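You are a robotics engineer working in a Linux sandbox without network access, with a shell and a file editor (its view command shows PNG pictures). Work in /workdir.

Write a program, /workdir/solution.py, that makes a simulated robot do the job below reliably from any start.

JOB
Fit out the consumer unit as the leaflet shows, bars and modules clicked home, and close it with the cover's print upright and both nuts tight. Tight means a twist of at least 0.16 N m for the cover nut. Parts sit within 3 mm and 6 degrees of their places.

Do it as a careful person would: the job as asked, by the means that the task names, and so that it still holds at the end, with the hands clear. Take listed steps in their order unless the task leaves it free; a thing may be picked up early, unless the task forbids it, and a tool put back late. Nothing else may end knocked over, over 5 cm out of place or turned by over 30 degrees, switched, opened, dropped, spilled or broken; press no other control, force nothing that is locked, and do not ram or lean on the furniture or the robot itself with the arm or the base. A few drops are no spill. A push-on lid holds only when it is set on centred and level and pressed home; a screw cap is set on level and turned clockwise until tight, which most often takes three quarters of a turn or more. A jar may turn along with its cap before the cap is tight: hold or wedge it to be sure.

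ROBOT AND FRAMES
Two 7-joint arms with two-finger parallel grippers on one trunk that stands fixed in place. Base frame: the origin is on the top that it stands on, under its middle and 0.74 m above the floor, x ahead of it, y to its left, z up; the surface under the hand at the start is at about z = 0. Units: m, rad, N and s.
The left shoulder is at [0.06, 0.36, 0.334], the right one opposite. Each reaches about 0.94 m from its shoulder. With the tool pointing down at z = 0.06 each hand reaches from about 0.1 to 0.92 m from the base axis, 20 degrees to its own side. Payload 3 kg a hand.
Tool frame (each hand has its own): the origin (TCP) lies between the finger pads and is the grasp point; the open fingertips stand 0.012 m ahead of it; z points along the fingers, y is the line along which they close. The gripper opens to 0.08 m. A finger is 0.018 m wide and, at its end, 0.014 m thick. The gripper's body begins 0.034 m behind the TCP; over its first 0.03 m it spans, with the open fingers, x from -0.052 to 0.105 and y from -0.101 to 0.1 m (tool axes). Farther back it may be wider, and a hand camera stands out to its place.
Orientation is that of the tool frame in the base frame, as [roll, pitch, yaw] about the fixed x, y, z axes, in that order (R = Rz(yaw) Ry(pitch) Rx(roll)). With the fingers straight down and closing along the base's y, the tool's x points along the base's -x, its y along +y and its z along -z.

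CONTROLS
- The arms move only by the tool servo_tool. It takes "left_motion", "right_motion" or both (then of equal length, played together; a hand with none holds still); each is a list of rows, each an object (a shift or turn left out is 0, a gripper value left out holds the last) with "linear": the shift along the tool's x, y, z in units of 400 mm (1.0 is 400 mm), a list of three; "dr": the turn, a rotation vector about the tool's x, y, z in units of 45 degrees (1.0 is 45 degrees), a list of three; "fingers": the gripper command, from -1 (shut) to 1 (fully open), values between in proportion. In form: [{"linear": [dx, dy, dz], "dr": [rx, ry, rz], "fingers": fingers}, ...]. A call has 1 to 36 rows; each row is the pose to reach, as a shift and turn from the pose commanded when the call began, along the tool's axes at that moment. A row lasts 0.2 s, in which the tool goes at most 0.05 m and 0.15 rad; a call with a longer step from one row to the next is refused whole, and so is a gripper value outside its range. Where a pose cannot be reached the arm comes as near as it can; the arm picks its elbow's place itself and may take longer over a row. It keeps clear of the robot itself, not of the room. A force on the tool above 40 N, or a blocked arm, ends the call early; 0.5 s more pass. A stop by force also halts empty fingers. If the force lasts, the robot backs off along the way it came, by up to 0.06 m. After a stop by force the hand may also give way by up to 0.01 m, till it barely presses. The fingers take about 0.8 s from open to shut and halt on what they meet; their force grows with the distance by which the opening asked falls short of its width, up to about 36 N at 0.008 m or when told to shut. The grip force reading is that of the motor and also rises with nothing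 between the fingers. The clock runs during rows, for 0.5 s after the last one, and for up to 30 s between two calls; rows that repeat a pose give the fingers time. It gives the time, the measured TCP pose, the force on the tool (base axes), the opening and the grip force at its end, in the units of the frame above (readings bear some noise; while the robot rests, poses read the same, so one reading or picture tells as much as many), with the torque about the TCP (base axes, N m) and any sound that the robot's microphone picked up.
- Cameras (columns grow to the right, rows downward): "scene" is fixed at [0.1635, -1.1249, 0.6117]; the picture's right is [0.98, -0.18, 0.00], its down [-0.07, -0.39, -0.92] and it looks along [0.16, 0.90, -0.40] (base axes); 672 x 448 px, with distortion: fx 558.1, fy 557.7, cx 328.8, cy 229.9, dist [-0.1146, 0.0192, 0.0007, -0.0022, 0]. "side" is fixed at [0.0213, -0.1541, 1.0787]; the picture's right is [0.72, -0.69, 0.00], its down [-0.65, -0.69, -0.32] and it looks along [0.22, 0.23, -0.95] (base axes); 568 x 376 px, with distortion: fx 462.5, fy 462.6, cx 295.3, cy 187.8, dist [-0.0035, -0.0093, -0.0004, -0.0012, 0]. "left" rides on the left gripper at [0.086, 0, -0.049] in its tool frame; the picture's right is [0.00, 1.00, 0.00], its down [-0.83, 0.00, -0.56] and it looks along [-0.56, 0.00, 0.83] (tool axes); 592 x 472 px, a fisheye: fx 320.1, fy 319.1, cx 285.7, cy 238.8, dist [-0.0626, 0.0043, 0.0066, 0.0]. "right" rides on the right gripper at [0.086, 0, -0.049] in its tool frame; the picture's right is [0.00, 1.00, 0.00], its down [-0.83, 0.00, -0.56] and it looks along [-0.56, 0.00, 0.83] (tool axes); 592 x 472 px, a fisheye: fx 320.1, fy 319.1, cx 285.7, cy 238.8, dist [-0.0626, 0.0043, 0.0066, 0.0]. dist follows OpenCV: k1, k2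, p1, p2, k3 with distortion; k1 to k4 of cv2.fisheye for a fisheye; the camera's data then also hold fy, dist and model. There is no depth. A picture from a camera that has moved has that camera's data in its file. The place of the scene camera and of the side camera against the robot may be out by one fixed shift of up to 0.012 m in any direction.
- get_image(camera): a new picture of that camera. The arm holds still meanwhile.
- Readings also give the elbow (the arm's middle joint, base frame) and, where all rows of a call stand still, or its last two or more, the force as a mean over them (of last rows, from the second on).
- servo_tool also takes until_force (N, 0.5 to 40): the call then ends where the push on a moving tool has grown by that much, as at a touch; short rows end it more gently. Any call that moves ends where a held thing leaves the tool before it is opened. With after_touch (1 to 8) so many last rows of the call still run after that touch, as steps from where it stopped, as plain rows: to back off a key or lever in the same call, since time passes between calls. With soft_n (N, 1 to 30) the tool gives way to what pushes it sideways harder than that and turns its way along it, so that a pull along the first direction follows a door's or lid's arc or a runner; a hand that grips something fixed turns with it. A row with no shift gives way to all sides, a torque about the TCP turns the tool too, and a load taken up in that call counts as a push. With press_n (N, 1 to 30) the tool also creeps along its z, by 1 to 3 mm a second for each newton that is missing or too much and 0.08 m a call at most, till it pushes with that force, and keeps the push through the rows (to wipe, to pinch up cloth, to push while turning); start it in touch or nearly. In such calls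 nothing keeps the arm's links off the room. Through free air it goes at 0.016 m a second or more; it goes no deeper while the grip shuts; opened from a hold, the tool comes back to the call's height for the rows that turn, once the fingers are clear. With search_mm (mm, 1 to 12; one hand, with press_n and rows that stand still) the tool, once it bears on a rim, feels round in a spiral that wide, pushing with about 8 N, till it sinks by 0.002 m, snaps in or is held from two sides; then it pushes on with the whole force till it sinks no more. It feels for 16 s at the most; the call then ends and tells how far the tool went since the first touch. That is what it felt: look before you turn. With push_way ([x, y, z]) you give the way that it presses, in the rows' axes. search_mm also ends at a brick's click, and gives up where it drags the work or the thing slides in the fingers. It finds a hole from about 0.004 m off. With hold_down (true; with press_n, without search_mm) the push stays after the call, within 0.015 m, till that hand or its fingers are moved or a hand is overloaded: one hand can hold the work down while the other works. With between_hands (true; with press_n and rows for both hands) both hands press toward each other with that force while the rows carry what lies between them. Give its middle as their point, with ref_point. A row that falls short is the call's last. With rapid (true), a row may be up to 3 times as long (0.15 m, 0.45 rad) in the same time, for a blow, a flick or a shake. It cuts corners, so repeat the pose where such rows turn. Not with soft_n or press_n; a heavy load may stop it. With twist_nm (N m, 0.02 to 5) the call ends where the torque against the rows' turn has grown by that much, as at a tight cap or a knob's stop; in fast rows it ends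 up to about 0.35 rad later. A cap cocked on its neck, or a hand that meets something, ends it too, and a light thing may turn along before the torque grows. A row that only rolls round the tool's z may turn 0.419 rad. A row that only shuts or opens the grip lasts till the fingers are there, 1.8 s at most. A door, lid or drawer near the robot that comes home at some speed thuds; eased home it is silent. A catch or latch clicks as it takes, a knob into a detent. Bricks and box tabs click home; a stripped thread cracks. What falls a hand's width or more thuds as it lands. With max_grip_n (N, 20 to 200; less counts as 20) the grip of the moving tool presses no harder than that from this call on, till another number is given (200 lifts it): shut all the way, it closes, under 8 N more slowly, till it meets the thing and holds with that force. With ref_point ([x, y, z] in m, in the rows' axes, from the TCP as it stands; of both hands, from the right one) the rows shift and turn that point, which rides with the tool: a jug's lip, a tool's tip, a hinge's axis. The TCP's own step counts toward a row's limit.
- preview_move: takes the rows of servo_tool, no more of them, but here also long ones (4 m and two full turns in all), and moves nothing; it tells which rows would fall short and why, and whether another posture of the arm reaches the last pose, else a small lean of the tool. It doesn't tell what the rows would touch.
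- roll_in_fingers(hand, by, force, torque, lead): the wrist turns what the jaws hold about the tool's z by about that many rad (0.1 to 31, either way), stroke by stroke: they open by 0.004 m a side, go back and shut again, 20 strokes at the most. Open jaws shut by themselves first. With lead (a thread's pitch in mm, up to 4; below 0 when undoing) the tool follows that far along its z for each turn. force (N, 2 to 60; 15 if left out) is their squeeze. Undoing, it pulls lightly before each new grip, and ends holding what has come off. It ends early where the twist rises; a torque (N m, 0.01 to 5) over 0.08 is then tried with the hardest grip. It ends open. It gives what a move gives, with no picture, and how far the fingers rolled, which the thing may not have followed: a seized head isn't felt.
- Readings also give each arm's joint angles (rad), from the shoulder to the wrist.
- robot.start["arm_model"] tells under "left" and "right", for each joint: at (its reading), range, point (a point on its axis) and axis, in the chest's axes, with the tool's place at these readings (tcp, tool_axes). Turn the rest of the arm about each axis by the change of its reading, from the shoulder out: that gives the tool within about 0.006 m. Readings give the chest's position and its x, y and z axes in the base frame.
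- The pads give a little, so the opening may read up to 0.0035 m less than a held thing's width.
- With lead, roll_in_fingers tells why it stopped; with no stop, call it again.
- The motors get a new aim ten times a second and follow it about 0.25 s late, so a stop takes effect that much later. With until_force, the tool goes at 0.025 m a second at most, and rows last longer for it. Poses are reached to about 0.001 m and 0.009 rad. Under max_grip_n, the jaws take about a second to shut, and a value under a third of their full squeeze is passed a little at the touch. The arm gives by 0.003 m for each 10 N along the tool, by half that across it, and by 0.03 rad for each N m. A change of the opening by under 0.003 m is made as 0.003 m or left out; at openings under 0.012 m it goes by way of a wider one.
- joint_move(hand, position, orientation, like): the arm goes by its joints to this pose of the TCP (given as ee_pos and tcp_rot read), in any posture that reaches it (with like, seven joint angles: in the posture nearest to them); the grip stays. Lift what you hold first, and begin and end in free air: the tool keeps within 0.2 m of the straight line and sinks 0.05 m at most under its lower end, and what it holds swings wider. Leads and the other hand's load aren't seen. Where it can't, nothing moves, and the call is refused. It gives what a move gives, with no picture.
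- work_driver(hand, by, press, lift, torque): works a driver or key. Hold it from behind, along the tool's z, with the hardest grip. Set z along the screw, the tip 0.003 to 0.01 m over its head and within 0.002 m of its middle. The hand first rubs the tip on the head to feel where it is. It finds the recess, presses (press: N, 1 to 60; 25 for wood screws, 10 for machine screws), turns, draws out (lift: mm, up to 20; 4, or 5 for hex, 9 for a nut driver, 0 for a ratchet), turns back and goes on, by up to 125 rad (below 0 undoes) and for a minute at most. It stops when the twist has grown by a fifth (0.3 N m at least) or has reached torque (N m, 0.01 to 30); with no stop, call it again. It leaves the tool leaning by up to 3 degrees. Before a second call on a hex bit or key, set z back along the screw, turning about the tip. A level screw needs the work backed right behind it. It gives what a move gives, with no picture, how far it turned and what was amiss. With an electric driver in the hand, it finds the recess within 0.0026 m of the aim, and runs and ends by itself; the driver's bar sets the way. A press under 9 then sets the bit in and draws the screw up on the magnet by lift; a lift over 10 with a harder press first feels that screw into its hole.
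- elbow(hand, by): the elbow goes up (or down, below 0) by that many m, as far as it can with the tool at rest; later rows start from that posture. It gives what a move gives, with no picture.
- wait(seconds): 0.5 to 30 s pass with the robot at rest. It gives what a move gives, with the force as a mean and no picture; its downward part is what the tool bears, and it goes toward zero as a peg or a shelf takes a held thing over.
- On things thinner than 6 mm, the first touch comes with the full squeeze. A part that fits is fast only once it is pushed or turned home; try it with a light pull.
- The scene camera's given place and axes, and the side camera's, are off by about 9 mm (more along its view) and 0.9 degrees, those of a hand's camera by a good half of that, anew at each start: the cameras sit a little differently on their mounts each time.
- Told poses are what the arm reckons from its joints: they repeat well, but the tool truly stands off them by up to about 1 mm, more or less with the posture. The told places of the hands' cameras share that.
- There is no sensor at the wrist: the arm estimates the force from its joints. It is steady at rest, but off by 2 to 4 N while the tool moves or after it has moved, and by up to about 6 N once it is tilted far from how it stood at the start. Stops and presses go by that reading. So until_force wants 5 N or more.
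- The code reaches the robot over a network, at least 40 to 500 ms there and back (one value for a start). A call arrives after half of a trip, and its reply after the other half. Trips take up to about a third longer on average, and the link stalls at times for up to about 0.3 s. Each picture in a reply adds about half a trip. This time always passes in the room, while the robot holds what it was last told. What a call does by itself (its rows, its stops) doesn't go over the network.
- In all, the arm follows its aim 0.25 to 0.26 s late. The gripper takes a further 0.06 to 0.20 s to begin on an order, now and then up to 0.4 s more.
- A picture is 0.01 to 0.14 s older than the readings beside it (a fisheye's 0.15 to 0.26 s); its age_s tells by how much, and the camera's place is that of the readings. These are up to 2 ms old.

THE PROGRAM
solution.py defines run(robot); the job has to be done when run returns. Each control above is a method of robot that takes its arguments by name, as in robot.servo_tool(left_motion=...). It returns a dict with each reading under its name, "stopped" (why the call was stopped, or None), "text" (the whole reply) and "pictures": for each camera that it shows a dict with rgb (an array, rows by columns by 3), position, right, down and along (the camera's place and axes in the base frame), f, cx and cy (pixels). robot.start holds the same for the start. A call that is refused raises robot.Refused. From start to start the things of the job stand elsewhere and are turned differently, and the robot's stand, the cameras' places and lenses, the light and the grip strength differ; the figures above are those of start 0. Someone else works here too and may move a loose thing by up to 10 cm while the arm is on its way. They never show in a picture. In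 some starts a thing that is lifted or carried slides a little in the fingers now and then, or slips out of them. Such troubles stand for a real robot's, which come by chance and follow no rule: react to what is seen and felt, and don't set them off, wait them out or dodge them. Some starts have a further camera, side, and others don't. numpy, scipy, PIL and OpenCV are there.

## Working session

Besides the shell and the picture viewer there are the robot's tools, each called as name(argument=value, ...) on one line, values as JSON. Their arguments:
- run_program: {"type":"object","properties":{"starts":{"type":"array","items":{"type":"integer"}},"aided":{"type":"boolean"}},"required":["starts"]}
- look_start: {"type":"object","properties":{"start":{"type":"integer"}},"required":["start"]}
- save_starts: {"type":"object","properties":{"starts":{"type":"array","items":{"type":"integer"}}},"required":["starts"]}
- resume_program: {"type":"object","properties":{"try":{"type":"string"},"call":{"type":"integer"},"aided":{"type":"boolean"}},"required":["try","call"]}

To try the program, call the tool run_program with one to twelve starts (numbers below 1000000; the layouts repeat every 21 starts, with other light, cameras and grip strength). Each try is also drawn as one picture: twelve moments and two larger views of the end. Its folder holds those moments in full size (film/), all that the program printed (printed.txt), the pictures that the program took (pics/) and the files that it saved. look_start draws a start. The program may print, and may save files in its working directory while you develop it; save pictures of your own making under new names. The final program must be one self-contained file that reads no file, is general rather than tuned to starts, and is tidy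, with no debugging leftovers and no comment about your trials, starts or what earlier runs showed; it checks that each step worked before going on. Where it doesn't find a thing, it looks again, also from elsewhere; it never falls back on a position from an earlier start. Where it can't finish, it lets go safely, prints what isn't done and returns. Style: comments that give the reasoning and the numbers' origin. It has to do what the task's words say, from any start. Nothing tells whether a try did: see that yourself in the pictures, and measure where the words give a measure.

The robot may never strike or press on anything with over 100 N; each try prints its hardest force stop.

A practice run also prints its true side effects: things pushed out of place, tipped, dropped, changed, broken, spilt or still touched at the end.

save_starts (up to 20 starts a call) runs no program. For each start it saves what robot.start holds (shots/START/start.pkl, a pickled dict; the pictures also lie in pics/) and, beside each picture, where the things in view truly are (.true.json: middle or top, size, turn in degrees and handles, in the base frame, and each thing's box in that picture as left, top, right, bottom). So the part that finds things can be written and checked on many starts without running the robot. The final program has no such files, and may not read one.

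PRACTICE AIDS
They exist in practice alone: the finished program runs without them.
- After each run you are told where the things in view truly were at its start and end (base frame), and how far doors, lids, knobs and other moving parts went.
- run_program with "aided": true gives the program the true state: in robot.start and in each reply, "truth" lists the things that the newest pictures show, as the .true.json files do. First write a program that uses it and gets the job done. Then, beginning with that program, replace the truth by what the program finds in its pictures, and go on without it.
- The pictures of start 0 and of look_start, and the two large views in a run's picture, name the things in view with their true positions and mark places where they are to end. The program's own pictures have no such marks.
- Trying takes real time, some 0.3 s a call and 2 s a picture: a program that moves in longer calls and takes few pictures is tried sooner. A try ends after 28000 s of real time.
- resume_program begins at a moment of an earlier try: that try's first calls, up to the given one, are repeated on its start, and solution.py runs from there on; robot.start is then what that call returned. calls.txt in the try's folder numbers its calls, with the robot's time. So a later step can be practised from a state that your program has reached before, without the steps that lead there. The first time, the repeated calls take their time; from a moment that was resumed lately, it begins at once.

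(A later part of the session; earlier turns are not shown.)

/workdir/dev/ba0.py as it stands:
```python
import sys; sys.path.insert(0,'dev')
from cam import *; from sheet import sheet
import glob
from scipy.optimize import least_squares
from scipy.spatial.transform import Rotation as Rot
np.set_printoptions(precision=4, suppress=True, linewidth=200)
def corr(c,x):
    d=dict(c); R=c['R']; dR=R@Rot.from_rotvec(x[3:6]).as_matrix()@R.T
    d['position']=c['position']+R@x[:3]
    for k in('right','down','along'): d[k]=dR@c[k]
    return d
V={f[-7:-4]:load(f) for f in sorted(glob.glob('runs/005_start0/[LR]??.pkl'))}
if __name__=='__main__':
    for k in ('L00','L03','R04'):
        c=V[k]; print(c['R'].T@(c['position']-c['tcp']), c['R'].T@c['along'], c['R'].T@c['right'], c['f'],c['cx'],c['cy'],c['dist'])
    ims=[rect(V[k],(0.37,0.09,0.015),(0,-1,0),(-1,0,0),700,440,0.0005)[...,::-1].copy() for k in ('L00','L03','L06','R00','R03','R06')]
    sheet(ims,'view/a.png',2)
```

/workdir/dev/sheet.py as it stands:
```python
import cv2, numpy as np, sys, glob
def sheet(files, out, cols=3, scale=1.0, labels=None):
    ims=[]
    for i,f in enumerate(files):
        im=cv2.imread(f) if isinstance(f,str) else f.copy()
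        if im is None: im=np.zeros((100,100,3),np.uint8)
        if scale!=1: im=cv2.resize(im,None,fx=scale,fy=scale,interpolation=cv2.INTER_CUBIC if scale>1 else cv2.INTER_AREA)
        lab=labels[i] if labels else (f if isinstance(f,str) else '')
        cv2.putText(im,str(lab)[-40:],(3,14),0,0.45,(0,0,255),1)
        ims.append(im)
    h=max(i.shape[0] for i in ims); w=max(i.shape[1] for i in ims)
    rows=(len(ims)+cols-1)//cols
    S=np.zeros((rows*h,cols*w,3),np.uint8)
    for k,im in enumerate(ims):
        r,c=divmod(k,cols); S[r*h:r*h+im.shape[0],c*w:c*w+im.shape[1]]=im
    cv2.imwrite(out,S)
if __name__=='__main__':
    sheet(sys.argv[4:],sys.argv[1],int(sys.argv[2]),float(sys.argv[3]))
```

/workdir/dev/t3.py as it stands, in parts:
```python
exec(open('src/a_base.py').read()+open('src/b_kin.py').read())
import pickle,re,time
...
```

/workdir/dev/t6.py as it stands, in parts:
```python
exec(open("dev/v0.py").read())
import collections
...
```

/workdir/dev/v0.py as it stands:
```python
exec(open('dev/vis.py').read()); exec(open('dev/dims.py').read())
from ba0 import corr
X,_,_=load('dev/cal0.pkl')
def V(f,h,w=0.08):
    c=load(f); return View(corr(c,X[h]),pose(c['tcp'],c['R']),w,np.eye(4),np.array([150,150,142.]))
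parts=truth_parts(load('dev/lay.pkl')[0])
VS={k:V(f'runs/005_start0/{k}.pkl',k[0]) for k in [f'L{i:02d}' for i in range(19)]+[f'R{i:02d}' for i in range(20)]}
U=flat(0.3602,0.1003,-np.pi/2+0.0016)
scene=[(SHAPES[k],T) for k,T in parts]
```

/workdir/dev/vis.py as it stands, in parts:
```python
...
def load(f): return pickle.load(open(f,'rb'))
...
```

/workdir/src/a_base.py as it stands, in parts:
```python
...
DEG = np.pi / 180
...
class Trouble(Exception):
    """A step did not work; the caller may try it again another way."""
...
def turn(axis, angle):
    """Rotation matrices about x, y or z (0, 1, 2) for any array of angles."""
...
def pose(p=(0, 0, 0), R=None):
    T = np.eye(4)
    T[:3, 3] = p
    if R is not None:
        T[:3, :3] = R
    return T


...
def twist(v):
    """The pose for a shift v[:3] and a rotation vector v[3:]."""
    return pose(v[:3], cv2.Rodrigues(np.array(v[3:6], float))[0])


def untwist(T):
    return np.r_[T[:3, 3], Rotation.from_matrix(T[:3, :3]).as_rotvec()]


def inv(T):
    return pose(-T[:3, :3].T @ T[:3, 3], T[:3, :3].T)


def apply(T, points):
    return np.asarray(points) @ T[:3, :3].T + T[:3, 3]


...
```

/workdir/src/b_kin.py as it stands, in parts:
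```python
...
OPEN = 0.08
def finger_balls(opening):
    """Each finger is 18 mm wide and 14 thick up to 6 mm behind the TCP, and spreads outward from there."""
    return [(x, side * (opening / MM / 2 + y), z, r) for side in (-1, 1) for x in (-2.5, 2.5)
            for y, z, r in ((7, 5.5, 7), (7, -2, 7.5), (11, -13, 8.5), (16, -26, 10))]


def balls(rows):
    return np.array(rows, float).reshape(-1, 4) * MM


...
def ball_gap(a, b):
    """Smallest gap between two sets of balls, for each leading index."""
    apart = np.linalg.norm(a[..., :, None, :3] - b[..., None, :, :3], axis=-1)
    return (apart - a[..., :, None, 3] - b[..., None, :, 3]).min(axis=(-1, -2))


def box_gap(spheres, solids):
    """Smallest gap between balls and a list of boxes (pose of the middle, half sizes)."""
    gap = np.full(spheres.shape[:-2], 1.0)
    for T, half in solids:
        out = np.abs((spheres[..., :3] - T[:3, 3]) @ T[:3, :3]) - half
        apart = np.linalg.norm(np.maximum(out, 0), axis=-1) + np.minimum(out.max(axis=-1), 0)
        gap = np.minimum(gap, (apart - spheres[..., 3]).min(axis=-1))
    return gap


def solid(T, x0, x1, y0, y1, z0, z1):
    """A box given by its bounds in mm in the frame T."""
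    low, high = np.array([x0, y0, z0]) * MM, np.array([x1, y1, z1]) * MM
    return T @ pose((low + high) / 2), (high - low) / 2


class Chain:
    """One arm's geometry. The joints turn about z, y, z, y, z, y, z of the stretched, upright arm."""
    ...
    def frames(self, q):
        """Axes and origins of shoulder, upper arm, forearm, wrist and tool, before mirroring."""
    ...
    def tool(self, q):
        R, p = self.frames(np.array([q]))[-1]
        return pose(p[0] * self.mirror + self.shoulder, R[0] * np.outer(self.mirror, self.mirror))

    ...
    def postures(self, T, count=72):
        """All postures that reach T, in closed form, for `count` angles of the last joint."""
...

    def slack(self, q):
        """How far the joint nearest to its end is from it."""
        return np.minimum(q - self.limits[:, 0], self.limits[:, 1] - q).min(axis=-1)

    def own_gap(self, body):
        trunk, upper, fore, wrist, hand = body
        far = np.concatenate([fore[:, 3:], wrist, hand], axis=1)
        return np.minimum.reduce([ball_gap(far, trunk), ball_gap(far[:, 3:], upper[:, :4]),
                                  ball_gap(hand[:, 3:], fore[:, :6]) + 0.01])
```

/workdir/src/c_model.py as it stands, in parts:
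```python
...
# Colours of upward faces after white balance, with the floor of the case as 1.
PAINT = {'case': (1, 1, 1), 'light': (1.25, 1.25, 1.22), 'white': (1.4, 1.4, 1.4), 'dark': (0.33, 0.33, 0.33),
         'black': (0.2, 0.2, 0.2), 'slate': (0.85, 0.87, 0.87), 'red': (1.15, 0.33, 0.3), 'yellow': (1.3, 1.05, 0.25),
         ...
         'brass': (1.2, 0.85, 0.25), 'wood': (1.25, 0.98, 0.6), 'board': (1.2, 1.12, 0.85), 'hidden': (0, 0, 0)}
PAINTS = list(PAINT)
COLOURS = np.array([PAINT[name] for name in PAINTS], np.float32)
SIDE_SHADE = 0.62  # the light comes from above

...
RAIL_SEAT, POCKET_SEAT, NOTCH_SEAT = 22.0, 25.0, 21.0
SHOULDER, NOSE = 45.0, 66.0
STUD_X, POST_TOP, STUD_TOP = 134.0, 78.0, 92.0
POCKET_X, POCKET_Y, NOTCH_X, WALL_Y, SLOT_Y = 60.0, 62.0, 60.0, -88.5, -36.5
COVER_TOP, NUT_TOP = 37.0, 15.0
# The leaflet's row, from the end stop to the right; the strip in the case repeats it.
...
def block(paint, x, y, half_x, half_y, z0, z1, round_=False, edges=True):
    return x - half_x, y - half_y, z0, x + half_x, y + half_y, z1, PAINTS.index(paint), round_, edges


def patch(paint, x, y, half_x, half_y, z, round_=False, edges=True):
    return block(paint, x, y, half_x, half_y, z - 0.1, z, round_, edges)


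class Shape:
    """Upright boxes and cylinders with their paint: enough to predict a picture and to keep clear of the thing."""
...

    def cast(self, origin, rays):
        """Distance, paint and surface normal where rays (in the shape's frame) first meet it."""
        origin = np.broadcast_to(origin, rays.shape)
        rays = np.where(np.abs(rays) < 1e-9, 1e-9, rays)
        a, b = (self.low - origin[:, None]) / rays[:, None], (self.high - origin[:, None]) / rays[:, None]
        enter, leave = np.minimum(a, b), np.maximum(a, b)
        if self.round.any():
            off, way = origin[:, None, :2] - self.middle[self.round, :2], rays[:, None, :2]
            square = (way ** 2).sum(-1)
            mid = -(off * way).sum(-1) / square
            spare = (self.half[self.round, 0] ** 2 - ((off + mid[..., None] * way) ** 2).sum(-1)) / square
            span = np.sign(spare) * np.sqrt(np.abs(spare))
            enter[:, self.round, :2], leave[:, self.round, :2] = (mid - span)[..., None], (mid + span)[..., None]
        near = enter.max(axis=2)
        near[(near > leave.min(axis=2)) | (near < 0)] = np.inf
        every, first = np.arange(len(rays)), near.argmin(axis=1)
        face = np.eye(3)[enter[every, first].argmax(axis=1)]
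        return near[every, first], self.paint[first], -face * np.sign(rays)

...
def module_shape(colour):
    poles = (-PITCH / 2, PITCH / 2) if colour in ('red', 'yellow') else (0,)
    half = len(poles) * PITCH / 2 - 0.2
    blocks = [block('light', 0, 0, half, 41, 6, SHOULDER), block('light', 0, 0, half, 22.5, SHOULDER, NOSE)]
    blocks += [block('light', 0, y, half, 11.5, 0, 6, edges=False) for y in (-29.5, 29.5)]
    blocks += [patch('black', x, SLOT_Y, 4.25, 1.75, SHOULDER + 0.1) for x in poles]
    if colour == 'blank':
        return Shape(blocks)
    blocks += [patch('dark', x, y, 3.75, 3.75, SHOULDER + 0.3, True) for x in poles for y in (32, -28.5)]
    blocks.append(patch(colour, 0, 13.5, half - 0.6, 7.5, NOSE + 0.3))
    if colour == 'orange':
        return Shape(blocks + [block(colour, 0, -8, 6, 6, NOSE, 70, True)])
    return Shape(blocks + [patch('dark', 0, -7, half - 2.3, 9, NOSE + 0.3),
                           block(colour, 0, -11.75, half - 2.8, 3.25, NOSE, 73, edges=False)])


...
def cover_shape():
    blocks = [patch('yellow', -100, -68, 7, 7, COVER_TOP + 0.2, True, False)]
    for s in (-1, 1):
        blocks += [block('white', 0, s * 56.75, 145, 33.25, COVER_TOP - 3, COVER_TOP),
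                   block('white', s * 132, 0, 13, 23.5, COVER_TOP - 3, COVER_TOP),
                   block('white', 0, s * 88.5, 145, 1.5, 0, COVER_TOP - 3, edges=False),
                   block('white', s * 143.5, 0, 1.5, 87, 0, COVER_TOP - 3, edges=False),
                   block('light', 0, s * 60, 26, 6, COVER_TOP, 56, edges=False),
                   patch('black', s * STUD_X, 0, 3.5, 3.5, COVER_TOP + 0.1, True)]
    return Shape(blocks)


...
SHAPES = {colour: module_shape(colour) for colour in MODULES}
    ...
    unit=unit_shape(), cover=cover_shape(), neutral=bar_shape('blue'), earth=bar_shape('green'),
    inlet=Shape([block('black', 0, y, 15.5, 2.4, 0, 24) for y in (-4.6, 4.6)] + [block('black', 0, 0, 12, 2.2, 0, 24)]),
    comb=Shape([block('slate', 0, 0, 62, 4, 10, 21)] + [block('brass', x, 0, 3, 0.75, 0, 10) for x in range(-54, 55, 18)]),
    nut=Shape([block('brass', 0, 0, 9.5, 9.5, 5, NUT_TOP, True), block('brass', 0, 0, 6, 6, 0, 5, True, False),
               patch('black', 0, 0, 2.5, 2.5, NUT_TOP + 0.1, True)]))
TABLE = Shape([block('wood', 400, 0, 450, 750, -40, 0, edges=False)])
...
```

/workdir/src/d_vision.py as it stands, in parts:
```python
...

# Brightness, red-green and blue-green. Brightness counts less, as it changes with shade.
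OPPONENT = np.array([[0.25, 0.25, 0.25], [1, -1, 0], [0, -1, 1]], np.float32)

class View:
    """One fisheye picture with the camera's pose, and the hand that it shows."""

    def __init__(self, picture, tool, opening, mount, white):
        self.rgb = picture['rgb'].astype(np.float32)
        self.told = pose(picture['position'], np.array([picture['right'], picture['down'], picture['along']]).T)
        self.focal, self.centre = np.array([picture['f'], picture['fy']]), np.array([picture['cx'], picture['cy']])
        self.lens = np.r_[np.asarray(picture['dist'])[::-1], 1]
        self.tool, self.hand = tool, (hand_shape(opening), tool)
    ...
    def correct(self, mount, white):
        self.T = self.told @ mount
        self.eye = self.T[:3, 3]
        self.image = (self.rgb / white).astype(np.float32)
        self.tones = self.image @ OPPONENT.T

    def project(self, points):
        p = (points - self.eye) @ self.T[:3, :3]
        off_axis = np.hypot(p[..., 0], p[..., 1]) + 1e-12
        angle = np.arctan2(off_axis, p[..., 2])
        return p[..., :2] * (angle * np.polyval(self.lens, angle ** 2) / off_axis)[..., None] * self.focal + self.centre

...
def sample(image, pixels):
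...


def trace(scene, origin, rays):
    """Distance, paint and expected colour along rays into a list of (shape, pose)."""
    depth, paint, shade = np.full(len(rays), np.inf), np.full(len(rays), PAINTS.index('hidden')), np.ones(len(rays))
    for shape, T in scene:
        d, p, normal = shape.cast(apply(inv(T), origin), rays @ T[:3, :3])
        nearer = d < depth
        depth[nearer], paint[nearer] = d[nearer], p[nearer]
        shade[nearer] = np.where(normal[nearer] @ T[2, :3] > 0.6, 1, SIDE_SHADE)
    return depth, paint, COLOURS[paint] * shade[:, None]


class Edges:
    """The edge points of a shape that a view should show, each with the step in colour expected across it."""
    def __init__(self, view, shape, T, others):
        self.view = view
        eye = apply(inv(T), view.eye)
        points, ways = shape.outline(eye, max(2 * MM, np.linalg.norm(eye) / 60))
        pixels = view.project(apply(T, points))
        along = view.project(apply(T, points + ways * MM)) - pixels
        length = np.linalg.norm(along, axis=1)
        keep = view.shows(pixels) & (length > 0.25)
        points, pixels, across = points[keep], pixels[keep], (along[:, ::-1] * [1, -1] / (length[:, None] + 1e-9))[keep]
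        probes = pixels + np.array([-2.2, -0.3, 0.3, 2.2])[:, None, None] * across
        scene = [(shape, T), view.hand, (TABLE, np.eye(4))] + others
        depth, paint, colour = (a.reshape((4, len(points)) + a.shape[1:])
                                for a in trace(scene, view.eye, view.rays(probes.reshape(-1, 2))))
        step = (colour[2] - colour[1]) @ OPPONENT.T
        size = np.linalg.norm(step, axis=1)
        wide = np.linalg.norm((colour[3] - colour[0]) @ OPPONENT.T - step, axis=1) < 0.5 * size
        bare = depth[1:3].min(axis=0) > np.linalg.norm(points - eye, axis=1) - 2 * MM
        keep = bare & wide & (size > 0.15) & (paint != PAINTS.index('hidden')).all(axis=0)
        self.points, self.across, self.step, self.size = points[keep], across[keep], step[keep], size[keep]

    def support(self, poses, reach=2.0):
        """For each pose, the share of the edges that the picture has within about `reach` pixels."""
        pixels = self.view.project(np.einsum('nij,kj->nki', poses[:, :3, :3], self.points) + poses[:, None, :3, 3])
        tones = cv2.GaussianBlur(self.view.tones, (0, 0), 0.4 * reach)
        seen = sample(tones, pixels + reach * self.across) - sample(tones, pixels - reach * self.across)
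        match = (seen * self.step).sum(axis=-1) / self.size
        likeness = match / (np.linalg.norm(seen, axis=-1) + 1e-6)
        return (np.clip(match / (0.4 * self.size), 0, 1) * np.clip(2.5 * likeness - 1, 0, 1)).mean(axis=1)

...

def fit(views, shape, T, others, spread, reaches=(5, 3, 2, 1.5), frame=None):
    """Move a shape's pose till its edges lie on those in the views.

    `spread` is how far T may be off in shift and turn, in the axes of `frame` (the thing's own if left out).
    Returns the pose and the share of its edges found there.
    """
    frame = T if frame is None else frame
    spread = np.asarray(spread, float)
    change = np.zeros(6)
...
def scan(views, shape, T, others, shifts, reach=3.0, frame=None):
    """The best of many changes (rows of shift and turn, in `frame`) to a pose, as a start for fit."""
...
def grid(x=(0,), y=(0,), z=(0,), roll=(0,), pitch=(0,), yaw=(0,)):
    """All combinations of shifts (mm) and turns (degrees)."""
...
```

```bash
cd /workdir; python3 - <<'E'
import re
s=open('src/c_model.py').read()
a=s.index("PAINT = {"); b=s.index("PAINTS = ")
s=s[:a]+"""PAINT = {'case': (1, 1, 1), 'light': (1.2, 1.2, 1.2), 'white': (1.45, 1.45, 1.45), 'dark': (0.44, 0.44, 0.44),
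         'black': (0.36, 0.35, 0.35), 'hole': (0.17, 0.16, 0.15), 'slate': (0.92, 0.93, 0.96),
         'red': (1.1, 0.38, 0.35), 'yellow': (1.33, 1.07, 0.27), 'purple': (0.65, 0.46, 0.9), 'blue': (0.35, 0.6, 1.2),
         'green': (0.35, 0.87, 0.47), 'orange': (1.42, 0.73, 0.39), 'brass': (1.3, 1.0, 0.4), 'nut': (1.2, 0.85, 0.25),
         'wood': (1.0, 0.85, 0.58), 'board': (1.0, 0.93, 0.78), 'hidden': (0, 0, 0)}
"""+s[b:]
s=s.replace("SIDE_SHADE = 0.62  # the light comes from above","SIDE_SHADE = np.array([0.63, 0.61, 0.56])  # upright faces get less light, partly off the wood")
s=s.replace("patch('black', x, SLOT_Y","patch('hole', x, SLOT_Y").replace("patch('black', s * STUD_X","patch('hole', s * STUD_X").replace("patch('black', 0, 0, 2.5","patch('hole', 0, 0, 2.5")
s=s.replace("SHOULDER, NOSE = 45.0, 66.0","SHOULDER, NOSE = 44.5, 66.0").replace("7.5, NOSE + 0.3)","7.5, NOSE + 0.9)").replace("9, NOSE + 0.3)","9, NOSE + 0.9)").replace("half - 0.6, 7.5","half - 0.75, 7.5").replace("half - 2.3, 9","half - 2.5, 9").replace("SHOULDER + 0.3, True","SHOULDER + 0.4, True").replace("SHOULDER + 0.1)","SHOULDER + 0.15)")
s=s.replace("COVER_TOP, NUT_TOP = 37.0","COVER_TOP, NUT_TOP = 37.6").replace("s * 56.75, 145, 33.25","s * 56.8, 145.5, 33.6").replace("s * 132, 0, 13, 23.5","s * 131.85, 0, 13.65, 23.2").replace("s * 88.5, 145, 1.5, 0","s * 88.9, 145.5, 1.5, 0").replace("block('white', s * 143.5","block('white', s * 144")
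s=s.replace("block('black', 0, y, 15.5, 2.4, 0, 24) for y in (-4.6, 4.6)","block('black', 0, y, 15.2, 2.3, 0, 24) for y in (-4.5, 4.5)")
s=s.replace("nut=Shape([block('brass', 0, 0, 9.5, 9.5, 5, NUT_TOP, True), block('brass'","nut=Shape([block('nut', 0, 0, 9.5, 9.5, 5, NUT_TOP, True), block('nut'")
open('src/c_model.py','w').write(s)

s=open('src/d_vision.py').read()
a=s.index("# Brightness, red-green"); b=s.index("class View")
s=s[:a]+'''def tone(colour):
    """Brightness, red-green and blue-green as logarithms, so that shade shifts only the first, which counts less."""
    return (np.log(colour + 0.06) @ np.array([[0.16, 1, 0], [0.16, -1, -1], [0.16, 0, 1]])).astype(np.float32)


'''+s[b:]
s=s.replace("self.tones = self.image @ OPPONENT.T","self.tones = tone(self.image)")
s=s.replace("np.full(len(rays), PAINTS.index('hidden')), np.ones(len(rays))","np.full(len(rays), PAINTS.index('hidden')), np.ones((len(rays), 3))")
s=s.replace("np.where(normal[nearer] @ T[2, :3] > 0.6, 1, SIDE_SHADE)","np.where(normal[nearer] @ T[2:3, :3].T > 0.6, 1, SIDE_SHADE)").replace("COLOURS[paint] * shade[:, None]","tone(COLOURS[paint] * shade)")
s=s.replace("step = (colour[2] - colour[1]) @ OPPONENT.T","step = colour[2] - colour[1]").replace("(colour[3] - colour[0]) @ OPPONENT.T - step","colour[3] - colour[0] - step")
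a=s.index("    def support("); b=s.index("def fit(")
s=s[:a]+'''    def likeness(self, seen):
        """0 to 1: how well steps in colour (edge points on the last axis but one) match the expected ones."""
        match = (seen * self.step).sum(axis=-1) / self.size
        cosine = match / (np.linalg.norm(seen, axis=-1) + 1e-6)
        return np.clip(match / (0.35 * self.size), 0, 1) * np.clip(2.5 * cosine - 0.75, 0, 1)

    def support(self, poses, reach=2.0):
        """For each pose, the share of the edges that the picture has within about `reach` pixels."""
        pixels = self.view.project(np.einsum('nij,kj->nki', poses[:, :3, :3], self.points) + poses[:, None, :3, 3])
        tones = cv2.GaussianBlur(self.view.tones, (0, 0), 0.4 * reach)
        return self.likeness(sample(tones, pixels + reach * self.across) - sample(tones, pixels - reach * self.across)).mean(axis=1)

    def offsets(self, T, reach):
        """How many pixels each edge lies off its predicted place, and how far to trust that."""
        steps = np.arange(-reach - 2.5, reach + 2.51, 0.5)
        lines = self.view.project(apply(T, self.points)) + steps[:, None, None] * self.across
        profile = sum(sample(self.view.image, lines + k * self.across[:, ::-1] * [1, -1]) for k in (-1, 0, 1)) / 3
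        slope = np.linalg.norm(gaussian_filter1d(profile, 1.8, axis=0, order=1, mode='nearest'), axis=-1)
        before, top, after = slope[3:-5], slope[4:-4], slope[5:-3]
        trust = (top > before) * (top >= after) * self.likeness(tone(profile[8:]) - tone(profile[:-8]))
        best = (trust * np.sqrt(top) * np.exp(-0.5 * (steps[4:-4, None] / reach) ** 2)).argmax(axis=0)
        before, top, after, trust = (a[best, np.arange(len(best))] for a in (before, top, after, trust))
        between = np.clip(0.5 * (before - after) / np.minimum(before - 2 * top + after, -1e-9), -1, 1)
        return steps[best + 4] + 0.5 * between, trust * np.clip(top / 0.06, 0, 1)


'''+s[b:]
s=s.replace("(size > 0.15)","(size > 0.17)")
open('src/d_vision.py','w').write(s)
s=open('dev/v0.py').read().replace("[150,150,142.]","[153,157,138.]"); open('dev/v0.py','w').write(s)
E
cat > dev/t7.py <<'E'
exec(open("dev/v0.py").read())
rng=np.random.default_rng(0)
for i,(k,T) in enumerate(parts):
    oth=[s for j,s in enumerate(scene) if j!=i]+[(SHAPES['unit'],U)]
    vs=[v for v in VS.values() if np.linalg.norm(v.eye-T[:3,3])<0.4 and len(Edges(v,SHAPES[k],T,oth).points)>20][:8]
    E=[];t0=time.time()
    for v in vs:
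        T0=T@twist(rng.normal(size=6)*[.002,.002,0,0,0,.04])
        T1=scan([v],SHAPES[k],T0,oth,grid(x=np.arange(-6,7,1.5),y=np.arange(-6,7,1.5),yaw=np.arange(-6,7,3)))
        T1,s=fit([v],SHAPES[k],T1,oth,[.004,.004,.0007,.003,.003,.1],(3,2,1.5)); d=untwist(inv(T)@T1); E.append([d[0]*1000,d[1]*1000,d[5]/DEG,s])
    E=np.array(E); print(k,len(vs),'mean',E.mean(0).round(2),'sd',E.std(0).round(2),'min support',E[:,3].min().round(2),round((time.time()-t0)/len(vs),2),'s')
E
python3 dev/t7.py
```

```text
inlet 8 mean [-0.42 -0.05 -1.15  0.95] sd [0.35 0.39 2.32 0.02] min support 0.9 0.06 s
inlet 8 mean [-0.44 -0.1  -0.6   0.94] sd [1.04 0.46 3.35 0.04] min support 0.83 0.06 s
comb 8 mean [-1.56 -0.11  0.83  0.91] sd [2.06 0.81 1.38 0.11] min support 0.67 0.07 s
cover 8 mean [-1.1  -0.01  0.5   0.99] sd [0.78 0.53 0.06 0.01] min support 0.97 0.14 s
neutral 8 mean [-0.18 -0.67 -0.28  0.83] sd [0.45 0.89 1.57 0.08] min support 0.71 0.06 s
earth 7 mean [ 0.54 -0.81 -0.03  0.72] sd [0.34 0.31 0.54 0.1 ] min support 0.57 0.08 s
red 8 mean [-0.79  0.06 -0.09  0.89] sd [0.6  0.4  0.14 0.06] min support 0.77 0.16 s
yellow 8 mean [-0.63 -0.15  0.63  0.9 ] sd [0.64 0.25 0.76 0.03] min support 0.86 0.12 s
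purple 7 mean [-0.45  0.11 -0.39  0.9 ] sd [0.24 0.24 0.28 0.04] min support 0.84 0.11 s
blue 8 mean [-0.97  0.91 -0.08  0.87] sd [1.29 0.32 2.75 0.05] min support 0.77 0.09 s
blue 2 mean [-0.22 -0.33  0.16  0.87] sd [0.27 0.04 0.15 0.03] min support 0.85 0.09 s
black 8 mean [ 0.13 -0.42 -0.13  0.83] sd [0.87 0.61 0.99 0.11] min support 0.57 0.1 s
green 7 mean [-0.58 -0.27 -0.05  0.81] sd [0.45 0.33 0.59 0.08] min support 0.64 0.1 s
green 8 mean [-2.04  1.07 -1.32  0.84] sd [1.47 0.32 2.22 0.04] min support 0.77 0.08 s
orange 8 mean [-1.33  0.    0.66  0.85] sd [0.69 1.02 0.42 0.09] min support 0.7 0.08 s
blank 8 mean [-0.36 -0.27  0.6   0.9 ] sd [0.66 0.55 0.2  0.06] min support 0.81 0.11 s
```

```bash
cd /workdir; cut -c1-150 runs/007_start0/printed.txt | tail -22; head -c 700 runs/007_start0/calls.txt
```

```text
 right t 6.6 p [ 0.3759 -0.2313  0.1199] rot [-3.14  -0.002 -1.604] F [-0.1, -1.3, 2.1] T [0.19, -0.08, 0.18] w 0.0561 g 0.1 q [0.4, -0.127, -0.014, 2
 right t 7.6 p [ 0.3766 -0.2307  0.0996] rot [-3.14  -0.002 -1.604] F [-0.9, -1.4, 1.9] T [0.28, -0.03, 0.25] w 0.0561 g 0.2 q [0.4, -0.042, -0.012, 2
 right t 9.4 p [ 0.3752 -0.2316  0.0598] rot [ 3.14   0.003 -1.611] F [-1.2, -1.2, 0.7] T [0.07, -0.03, 0.42] w 0.0561 g 0.1 q [0.389, 0.126, 0.002, 2
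gripped right t 11.6 p [ 0.3751 -0.2315  0.0602] rot [ 3.14   0.003 -1.609] F [-2.2, -1.3, 2.2] T [0.12, -0.13, 0.36] w 0.045 g 36.3 q [0.389, 0.124, 
 right t 13.6 p [ 0.376  -0.2306  0.1695] rot [ 3.14   0.003 -1.611] F [-0.3, -2.7, -1.8] T [0.28, -0.12, -0.02] w 0.045 g 36.1 q [0.387, -0.312, 0.0,
   ik [ 1.0773  0.4465  0.      1.8893  0.0001  0.8058 -0.4936]
 right t 16.9 p [0.3595 0.1976 0.1699] rot [-3.141 -0.004 -1.574] F [0.3, -1.8, -1.3] T [0.35, -0.15, 0.13] w 0.045 g 36.0 q [1.049, 0.449, 0.031, 1.8
 right t 19.1 p [0.3604 0.1981 0.0949] rot [-3.14   0.004 -1.566] F [-0.9, -1.5, 0.2] T [0.18, -0.18, 0.08] w 0.045 g 35.8 q [1.038, 0.583, 0.04, 1.89
 right t 20.5 p [0.3602 0.1979 0.0953] rot [-3.141  0.003 -1.574] F [-0.8, -1.3, 0.0] T [0.26, -0.19, 0.08] w 0.045 g 35.8 q [1.04, 0.581, 0.038, 1.89
z 0.092 right t 21.5 p [0.3601 0.1985 0.0914] rot [ 3.141 -0.005 -1.567] F [-0.3, -4.2, 1.4] T [0.11, -0.25, 0.11] w 0.045 g 36.2 q [1.044, 0.593, 0.0
z 0.090 right t 22.5 p [0.3604 0.1987 0.0899] rot [-3.142 -0.003 -1.574] F [-1.5, -5.6, 1.0] T [-0.07, -0.11, 0.24] w 0.045 g 36.2 q [1.044, 0.597, 0.
z 0.088 right t 23.6 p [0.3599 0.1985 0.0886] rot [-3.142 -0.003 -1.574] F [-1.0, -7.1, 2.4] T [-0.08, -0.05, 0.19] w 0.045 g 36.0 q [1.044, 0.599, 0.
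z 0.086 right t 24.6 p [0.3599 0.1985 0.0861] rot [-3.14  -0.003 -1.572] F [-1.0, -8.0, 2.4] T [0.03, -0.07, -0.01] w 0.045 g 35.9 q [1.044, 0.602, 0.
z 0.084 right t 25.8 p [0.3607 0.1986 0.0839] rot [ 3.138  0.003 -1.571] F [-1.4, -10.6, 3.0] T [-0.02, -0.03, 0.07] w 0.045 g 36.2 q [1.037, 0.607, 0
z 0.082 right t 26.8 p [0.3604 0.1988 0.083 ] rot [ 3.141  0.002 -1.571] F [-1.0, -11.3, 5.0] T [0.02, -0.02, 0.03] w 0.045 g 35.9 q [1.038, 0.609, 0.
z 0.080 right t 27.8 p [0.3603 0.1989 0.083 ] rot [-3.14   0.    -1.573] F [-2.2, -14.1, 10.8] T [-0.01, 0.03, 0.06] w 0.045 g 35.9 q [1.042, 0.609, 0
z 0.078 right t 28.8 p [0.3603 0.1992 0.0828] rot [-3.138  0.002 -1.572] F [-2.4, -17.6, 20.0] T [-0.05, 0.02, 0.07] w 0.045 g 36.1 q [1.042, 0.609, 0
    servo_tool {'stopped': 'stopped in row 1 (right hand): the force on the tool passed its limit at 41 N (the readings are from after the stop); the 
z 0.076 right t 30.2 p [0.3604 0.1986 0.081 ] rot [ 3.14   0.012 -1.572] F [-2.2, -4.1, 2.0] T [0.17, -0.1, 0.31] w 0.045 g 35.9 q [1.031, 0.611, 0.04
    servo_tool {'stops so far': '1, the hardest at 41 N'}
 right t 31.9 p [0.3604 0.1987 0.0811] rot [-3.141  0.012 -1.572] F [-1.5, -1.9, 2.3] T [0.13, -0.11, 0.32] w 0.0561 g 0.0 q [1.031, 0.611, 0.045, 1.8
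    servo_tool {'stops so far': '1, the hardest at 41 N'}
1 2.9 s joint_move
2 5.4 s joint_move
3 6.6 s servo_tool
4 7.6 s servo_tool
5 7.9 s get_image
6 9.4 s servo_tool
7 9.7 s get_image
8 11.6 s servo_tool
9 11.9 s get_image
10 13.6 s servo_tool
11 13.9 s get_image
12 16.9 s joint_move
13 17.3 s get_image
14 19.1 s servo_tool
15 19.3 s get_image
16 20.5 s servo_tool
17 21.5 s servo_tool
18 22.5 s servo_tool
19 23.6 s servo_tool
20 24.6 s servo_tool
21 25.8 s servo_tool
22 26.8 s servo_tool
23 27.8 s servo_tool
24 28.8 s servo_tool
25 30.2 s servo_tool
26 30.5 s get_image
27 31.9 s servo_tool
28 33.2 s servo_tool
29 33.5 s get_image
```

```bash
cd /workdir; python3 - <<'E'
s=open('src/b_kin.py').read()
a=s.index("def box_gap("); b=s.index("def solid(")
s=s[:a]+'''def box_gap(spheres, solids):
    """Smallest gap between balls and a list of boxes (pose of the middle, half sizes), for each leading index."""
    poses, halves = np.array([s[0] for s in solids]), np.array([s[1] for s in solids])
    local = (spheres[..., None, :, :3] - poses[:, None, :3, 3]) @ poses[:, :3, :3]
    out = np.abs(local) - halves[:, None]
    apart = np.linalg.norm(np.maximum(out, 0), axis=-1) + np.minimum(out.max(axis=-1), 0)
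    return (apart - spheres[..., None, :, 3]).min(axis=(-1, -2))


'''+s[b:]
s=s.replace('''    def slack(self, q):''','''    def follow(self, q, T):
        """The posture for a nearby pose that is reached from q with the least joint motion."""
        for _ in range(3):
            R, p = self.frames(q + np.r_[np.zeros((1, 7)), 1e-5 * np.eye(7)])[-1]
            slopes = np.c_[p[1:] - p[0], 0.2 * Rotation.from_matrix(R[1:] @ R[0].T).as_rotvec()].T / 1e-5
            spin = Rotation.from_matrix(T[:3, :3] * np.outer(self.mirror, self.mirror) @ R[0].T).as_rotvec()
            miss = np.r_[(T[:3, 3] - self.shoulder) * self.mirror - p[0], 0.2 * spin]
            q = q + slopes.T @ np.linalg.solve(slopes @ slopes.T + 1e-5 * np.eye(6), miss)
        return q

    def slack(self, q):''')
open('src/b_kin.py','w').write(s)
s=open('src/c_model.py').read()
s=s.replace('''    def cast(self''','''    def wire(self, T):
        """Points along the edges of the box around the whole shape, as balls without size."""
        ticks = np.array(list(itertools.product(np.linspace(0, 1, 7), repeat=3)))
        ticks = ticks[(ticks % 1 == 0).sum(axis=1) >= 2]
        points = self.low.min(axis=0) * (1 - ticks) + self.high.max(axis=0) * ticks
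        return np.c_[apply(T, points), np.zeros(len(points))]

    def cast(self''')
open('src/c_model.py','w').write(s)
E
cat > src/f_arm.py <<'E'


# ---------------------------------------------------------------- moving an arm

PARKED = np.array([-1.4, -0.3, 0.0, 1.9, 0.0, 1.54, 0.0])  # high up and swung out to its own side
SELF_GAP = 0.027  # the robot itself refuses to come nearer than about 25 mm to its own body
ROOM_GAP = 0.012
WORLD = np.eye(4)


class Arm:
    def __init__(self, cell, side):
        self.cell, self.side, self.chain = cell, side, Chain(cell.robot.start, side)
        self.mount, self.white = np.eye(4), np.full(3, 150.0)
        self.load = self.held = None  # the thing in the fingers, and its pose in the tool frame
        self.note(cell.robot.start)
        self.aim = self.tool

    def note(self, reply):
        self.q = np.array(reply[self.side + '_joint angles'])
        self.tool = pose(reply[self.side + '_ee_pos'], Rotation.from_euler('xyz', reply[self.side + '_tcp_rot']).as_matrix())
        self.force = np.array(reply[self.side + '_ft_force'])
        self.torque = np.array(reply[self.side + '_ft_torque'])
        self.opening = reply[self.side + '_gripper_width']

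    @property
    def other(self):
        return next(arm for arm in self.cell.arms if arm is not self)

    def look(self):
        """A picture at rest; the fisheye's pictures are up to 0.26 s old, so the arm first waits."""
        self.cell.call('wait', seconds=0.5)
        picture = self.cell.robot.get_image(camera=self.side)['pictures'][self.side]
        return View(picture, self.tool, self.opening, self.mount, self.white)

    # ----- planning

    def burden(self):
        fingers = balls(finger_balls(self.opening))
        return fingers if self.load is None else np.r_[fingers, self.load.shape.wire(self.held)]

    def spare(self, q, extra, low=False, beside=PARKED):
        """How much room each posture leaves beyond what it needs; `low` lets the hand go down among the things."""
        body = self.chain.body(q, extra)
        neighbour = np.concatenate(self.other.chain.body(np.array([beside]), balls(finger_balls(OPEN))), axis=1)
        moving = np.concatenate(body[1:4] if low else body[1:], axis=1)
        return np.minimum.reduce([self.chain.own_gap(body) - SELF_GAP, 0.2 * (self.chain.slack(q) - 0.04),
                                  ball_gap(np.concatenate(body[1:], axis=1), neighbour) - SELF_GAP,
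                                  box_gap(moving, self.cell.keep_out()) - ROOM_GAP])

    def ranked(self, T, extra, low=False):
        """The clear postures for a pose with their costs, best first: arm in one plane, room to spare."""
        q = self.chain.postures(T)
        if not len(q):
            return []
        spare = self.spare(q, extra, low)
        cost = 8 * (np.abs(q[:, 2]) + np.abs(q[:, 4])) + 3 * np.abs(q[:, 6]) + 800 * np.clip(0.02 - spare, 0, 1)
        return [(cost[i], q[i]) for i in np.argsort(cost) if spare[i] > 0]

    def route(self, goal):
        """Postures up to `goal` between which the joints can move straight, by trees grown from both ends."""
        def spare(q):
            return self.spare(q, self.burden(), beside=self.other.q)

        least = min(0, spare(np.array([self.q, goal])).min()) - 0.001

        def joined(a, b):
            line = np.linspace(a, b, int(np.abs(a - b).max() / 0.03) + 2)
            return spare(line[::6]).min() > least and spare(line).min() > least

        def length(path):
            return np.linalg.norm(np.diff(path, axis=0) * [2, 2, 2, 2, 1, 1, 0.5], axis=1).sum()

        if joined(self.q, goal):
            return [goal]
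        dice, trees = np.random.default_rng(0), ([[self.q]], [[goal]])
        for scatter in np.linspace(0.15, 1.0, 12):
            vias = self.q + (goal - self.q) * dice.random((150, 1)) + dice.normal(size=(150, 7)) * scatter
            vias = vias[spare(vias) > 0.005]
            for via in sorted(vias, key=lambda q: length([self.q, q, goal]))[:20]:
                links = [next((path + [via] for path in sorted(tree, key=lambda p: length(p + [via]))[:4]
                               if joined(path[-1], via)), None) for tree in trees]
                if all(links):
                    return links[0][1:] + links[1][-2::-1]
                for tree, link in zip(trees, links):
                    tree += [link] if link else []
        raise Trouble(f'the {self.side} arm has no clear way')

    # ----- moving

    def travel(self, goal):
        """Through free air to a posture. Long swings are cut up, since joint_move allows only a small bow."""
        ahead = self.route(goal)
        while ahead:
            line = np.array([self.chain.tool(q)[:3, 3] for q in np.linspace(self.q, ahead[0], 9)])
            bow = np.linalg.norm(line - np.linspace(line[0], line[-1], 9), axis=1).max()
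            if bow > 0.15 or line[:, 2].min() < line[[0, -1], 2].min() - 0.035:
                ahead.insert(0, (self.q + ahead[0]) / 2)
                continue
            q = ahead.pop(0)
            T = self.chain.tool(q)
            self.cell.call('joint_move', hand=self.side, position=T[:3, 3].tolist(), like=q.tolist(),
                           orientation=Rotation.from_matrix(T[:3, :3]).as_euler('xyz').tolist())
            self.aim = self.tool if self.cell.stopped else T
            if self.cell.stopped:
                raise Trouble(self.cell.stopped)

    def travel_to(self, T):
        options = self.ranked(T, self.burden())
        if not options:
            raise Trouble(f'the {self.side} arm cannot reach a pose')
        self.travel(min(options, key=lambda o: o[0] + 3 * np.abs(o[1] - self.q).sum())[1])

    def park(self):
        if np.abs(self.q - PARKED).max() > 0.15:
            self.travel(PARKED)

    def take_over(self):
        """Only one arm works at a time; the other is parked well out of its way."""
        self.other.park()

    def row(self, T, opening=None):
        change = untwist(inv(self.aim) @ T)
        row = {'linear': (change[:3] / 0.4).tolist(), 'dr': (change[3:] / (45 * DEG)).tolist()}
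        return row if opening is None else {**row, 'fingers': float(np.clip(opening / 0.04 - 1, -1, 1))}

    def reaches(self, poses):
        reply = self.cell.robot.preview_move(**{self.side + '_motion': [self.row(T) for T in poses]})
        return 'fall short' not in reply['text']

    def go(self, T, step=0.02, turn_step=0.1, opening=None, **options):
        """Straight to a pose, at most `step` a row. Returns why the robot stopped on the way, or None."""
        while True:
            change = untwist(inv(self.aim) @ T)
            count = int(max(np.linalg.norm(change[:3]) / step, np.linalg.norm(change[3:]) / turn_step)) + 1
            poses = [self.aim @ twist(change * i / count) for i in range(1, min(count, 36) + 1)]
            self.cell.call('servo_tool', **{self.side + '_motion': [self.row(P, opening) for P in poses]}, **options)
            self.aim = self.tool if self.cell.stopped else poses[-1]
            if self.cell.stopped or count <= 36:
                return self.cell.stopped

    def grip(self, opening, **options):
        self.go(self.aim, opening=opening, **options)
E
cat > src/g_cell.py <<'E'


# ---------------------------------------------------------------- the work place

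class Thing:
    def __init__(self, kind, T):
        self.kind, self.shape, self.T, self.seated = kind, SHAPES[kind], T, False


class Cell:
    """The robot and what it knows of the things before it."""

    def __init__(self, robot):
        self.robot, self.stopped, self.heard = robot, None, ''
        self.arms = self.left, self.right = Arm(self, 'left'), Arm(self, 'right')
        self.unit, self.things = None, []

    def call(self, control, **arguments):
        try:
            reply = getattr(self.robot, control)(**arguments)
        except self.robot.Refused as refusal:
            raise Trouble(f'{control} was refused: {refusal}')
        for arm in self.arms:
            arm.note(reply)
        self.stopped = reply['stopped']
        self.heard += str(reply.get('heard') or '')
        return reply

    def furniture(self):
        """Table, wall, the mast between the arms, and the leaflet's stand, which leans back behind the unit."""
        fixed = [solid(WORLD, -300, 900, -900, 900, -100, 0), solid(WORLD, 820, 900, -900, 900, 0, 1500),
                 solid(WORLD, -200, 85, -55, 55, 0, 150), solid(WORLD, -400, 20, -45, 45, 0, 1500)]
        y, half = (0, 340) if self.unit is None else (self.unit[1, 3], 220)
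        return fixed + [solid(pose((0.53, y, 0), turn(1, 34 * DEG)), 0, 200, -half, half, -30, 345)]

    def keep_out(self):
        """What a travelling arm stays clear of: the furniture, the loose things' height, the unit with its cover."""
        solids = self.furniture() + [solid(WORLD, -300, 900, -900, 900, -100, 75)]
        return solids if self.unit is None else solids + [solid(self.unit, -150, 150, -95, 95, 0, 102)]

    def scene(self, without=None):
        """What the pictures should show, as (shape, pose)."""
        things = [(t.shape, t.T) for t in self.things if t is not without]
        return things if self.unit is None or without == 'unit' else things + [(SHAPES['unit'], self.unit)]

    def solids(self, without=None):
        return self.furniture() + [s for shape, T in self.scene(without) for s in shape.solids(T)]
E
cat > dev/t8.py <<'E'
exec(open("dev/v0.py").read())
class R: start=load('shots/0/start.pkl')
c=Cell(R); print(c.right.chain.tool(PARKED)[:3], c.right.spare(np.array([PARKED,c.right.q]),c.right.burden()), c.left.spare(np.array([PARKED,c.left.q]),c.left.burden()))
for s in range(20):
    R.start=load(f'shots/{s}/start.pkl'); c=Cell(R); t0=time.time(); print(s,len(c.right.route(PARKED)),end=' '); c.right.q=PARKED; print(len(c.left.route(PARKED)),c.left.spare(np.array([c.left.q]),c.left.burden()),round(time.time()-t0,2),end='; ')
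E
python3 dev/t8.py; python3 - <<'E'
import sys; sys.path.insert(0,'/workdir/dev')
from sheet import sheet
sheet([f'/workdir/shots/{s}/pics/000_scene.png' for s in (1,2,3,4,5,6,8,10,12,13,14,15)],'/workdir/view/a.png',4,0.66,list('1 2 3 4 5 6 8 10 12 13 14 15'.split()))
E
```

```text
[[-0.17    0.9854  0.0003  0.1383]
 [ 0.9854  0.17   -0.0016 -0.8133]
 [-0.0016  0.     -1.      0.5245]] [0.1056 0.079 ] [0.1056 0.0566]
0 1 1 [0.0566] 0.03; 1 1 1 [0.1158] 0.03; 2 1 1 [0.1045] 0.03; 3 1 1 [0.1161] 0.03; 4 1 1 [0.1206] 0.03; 5 1 1 [0.0528] 0.02; 6 1 1 [0.0941] 0.03; 7 1 1 [0.0947] 0.03; 8 1 1 [0.1246] 0.03; 9 1 1 [0.1151] 0.03; 10 1 1 [0.1138] 0.03; 11 1 1 [0.1161] 0.03; 12 1 1 [0.1189] 0.03; 13 1 1 [0.1125] 0.03; 14 1 1 [0.1179] 0.03; 15 1 1 [0.0543] 0.03; 16 1 1 [0.1205] 0.03; 17 1 1 [0.0305] 0.03; 18 1 1 [0.0968] 0.03; 19 1 1 [0.1194] 0.03; 
```

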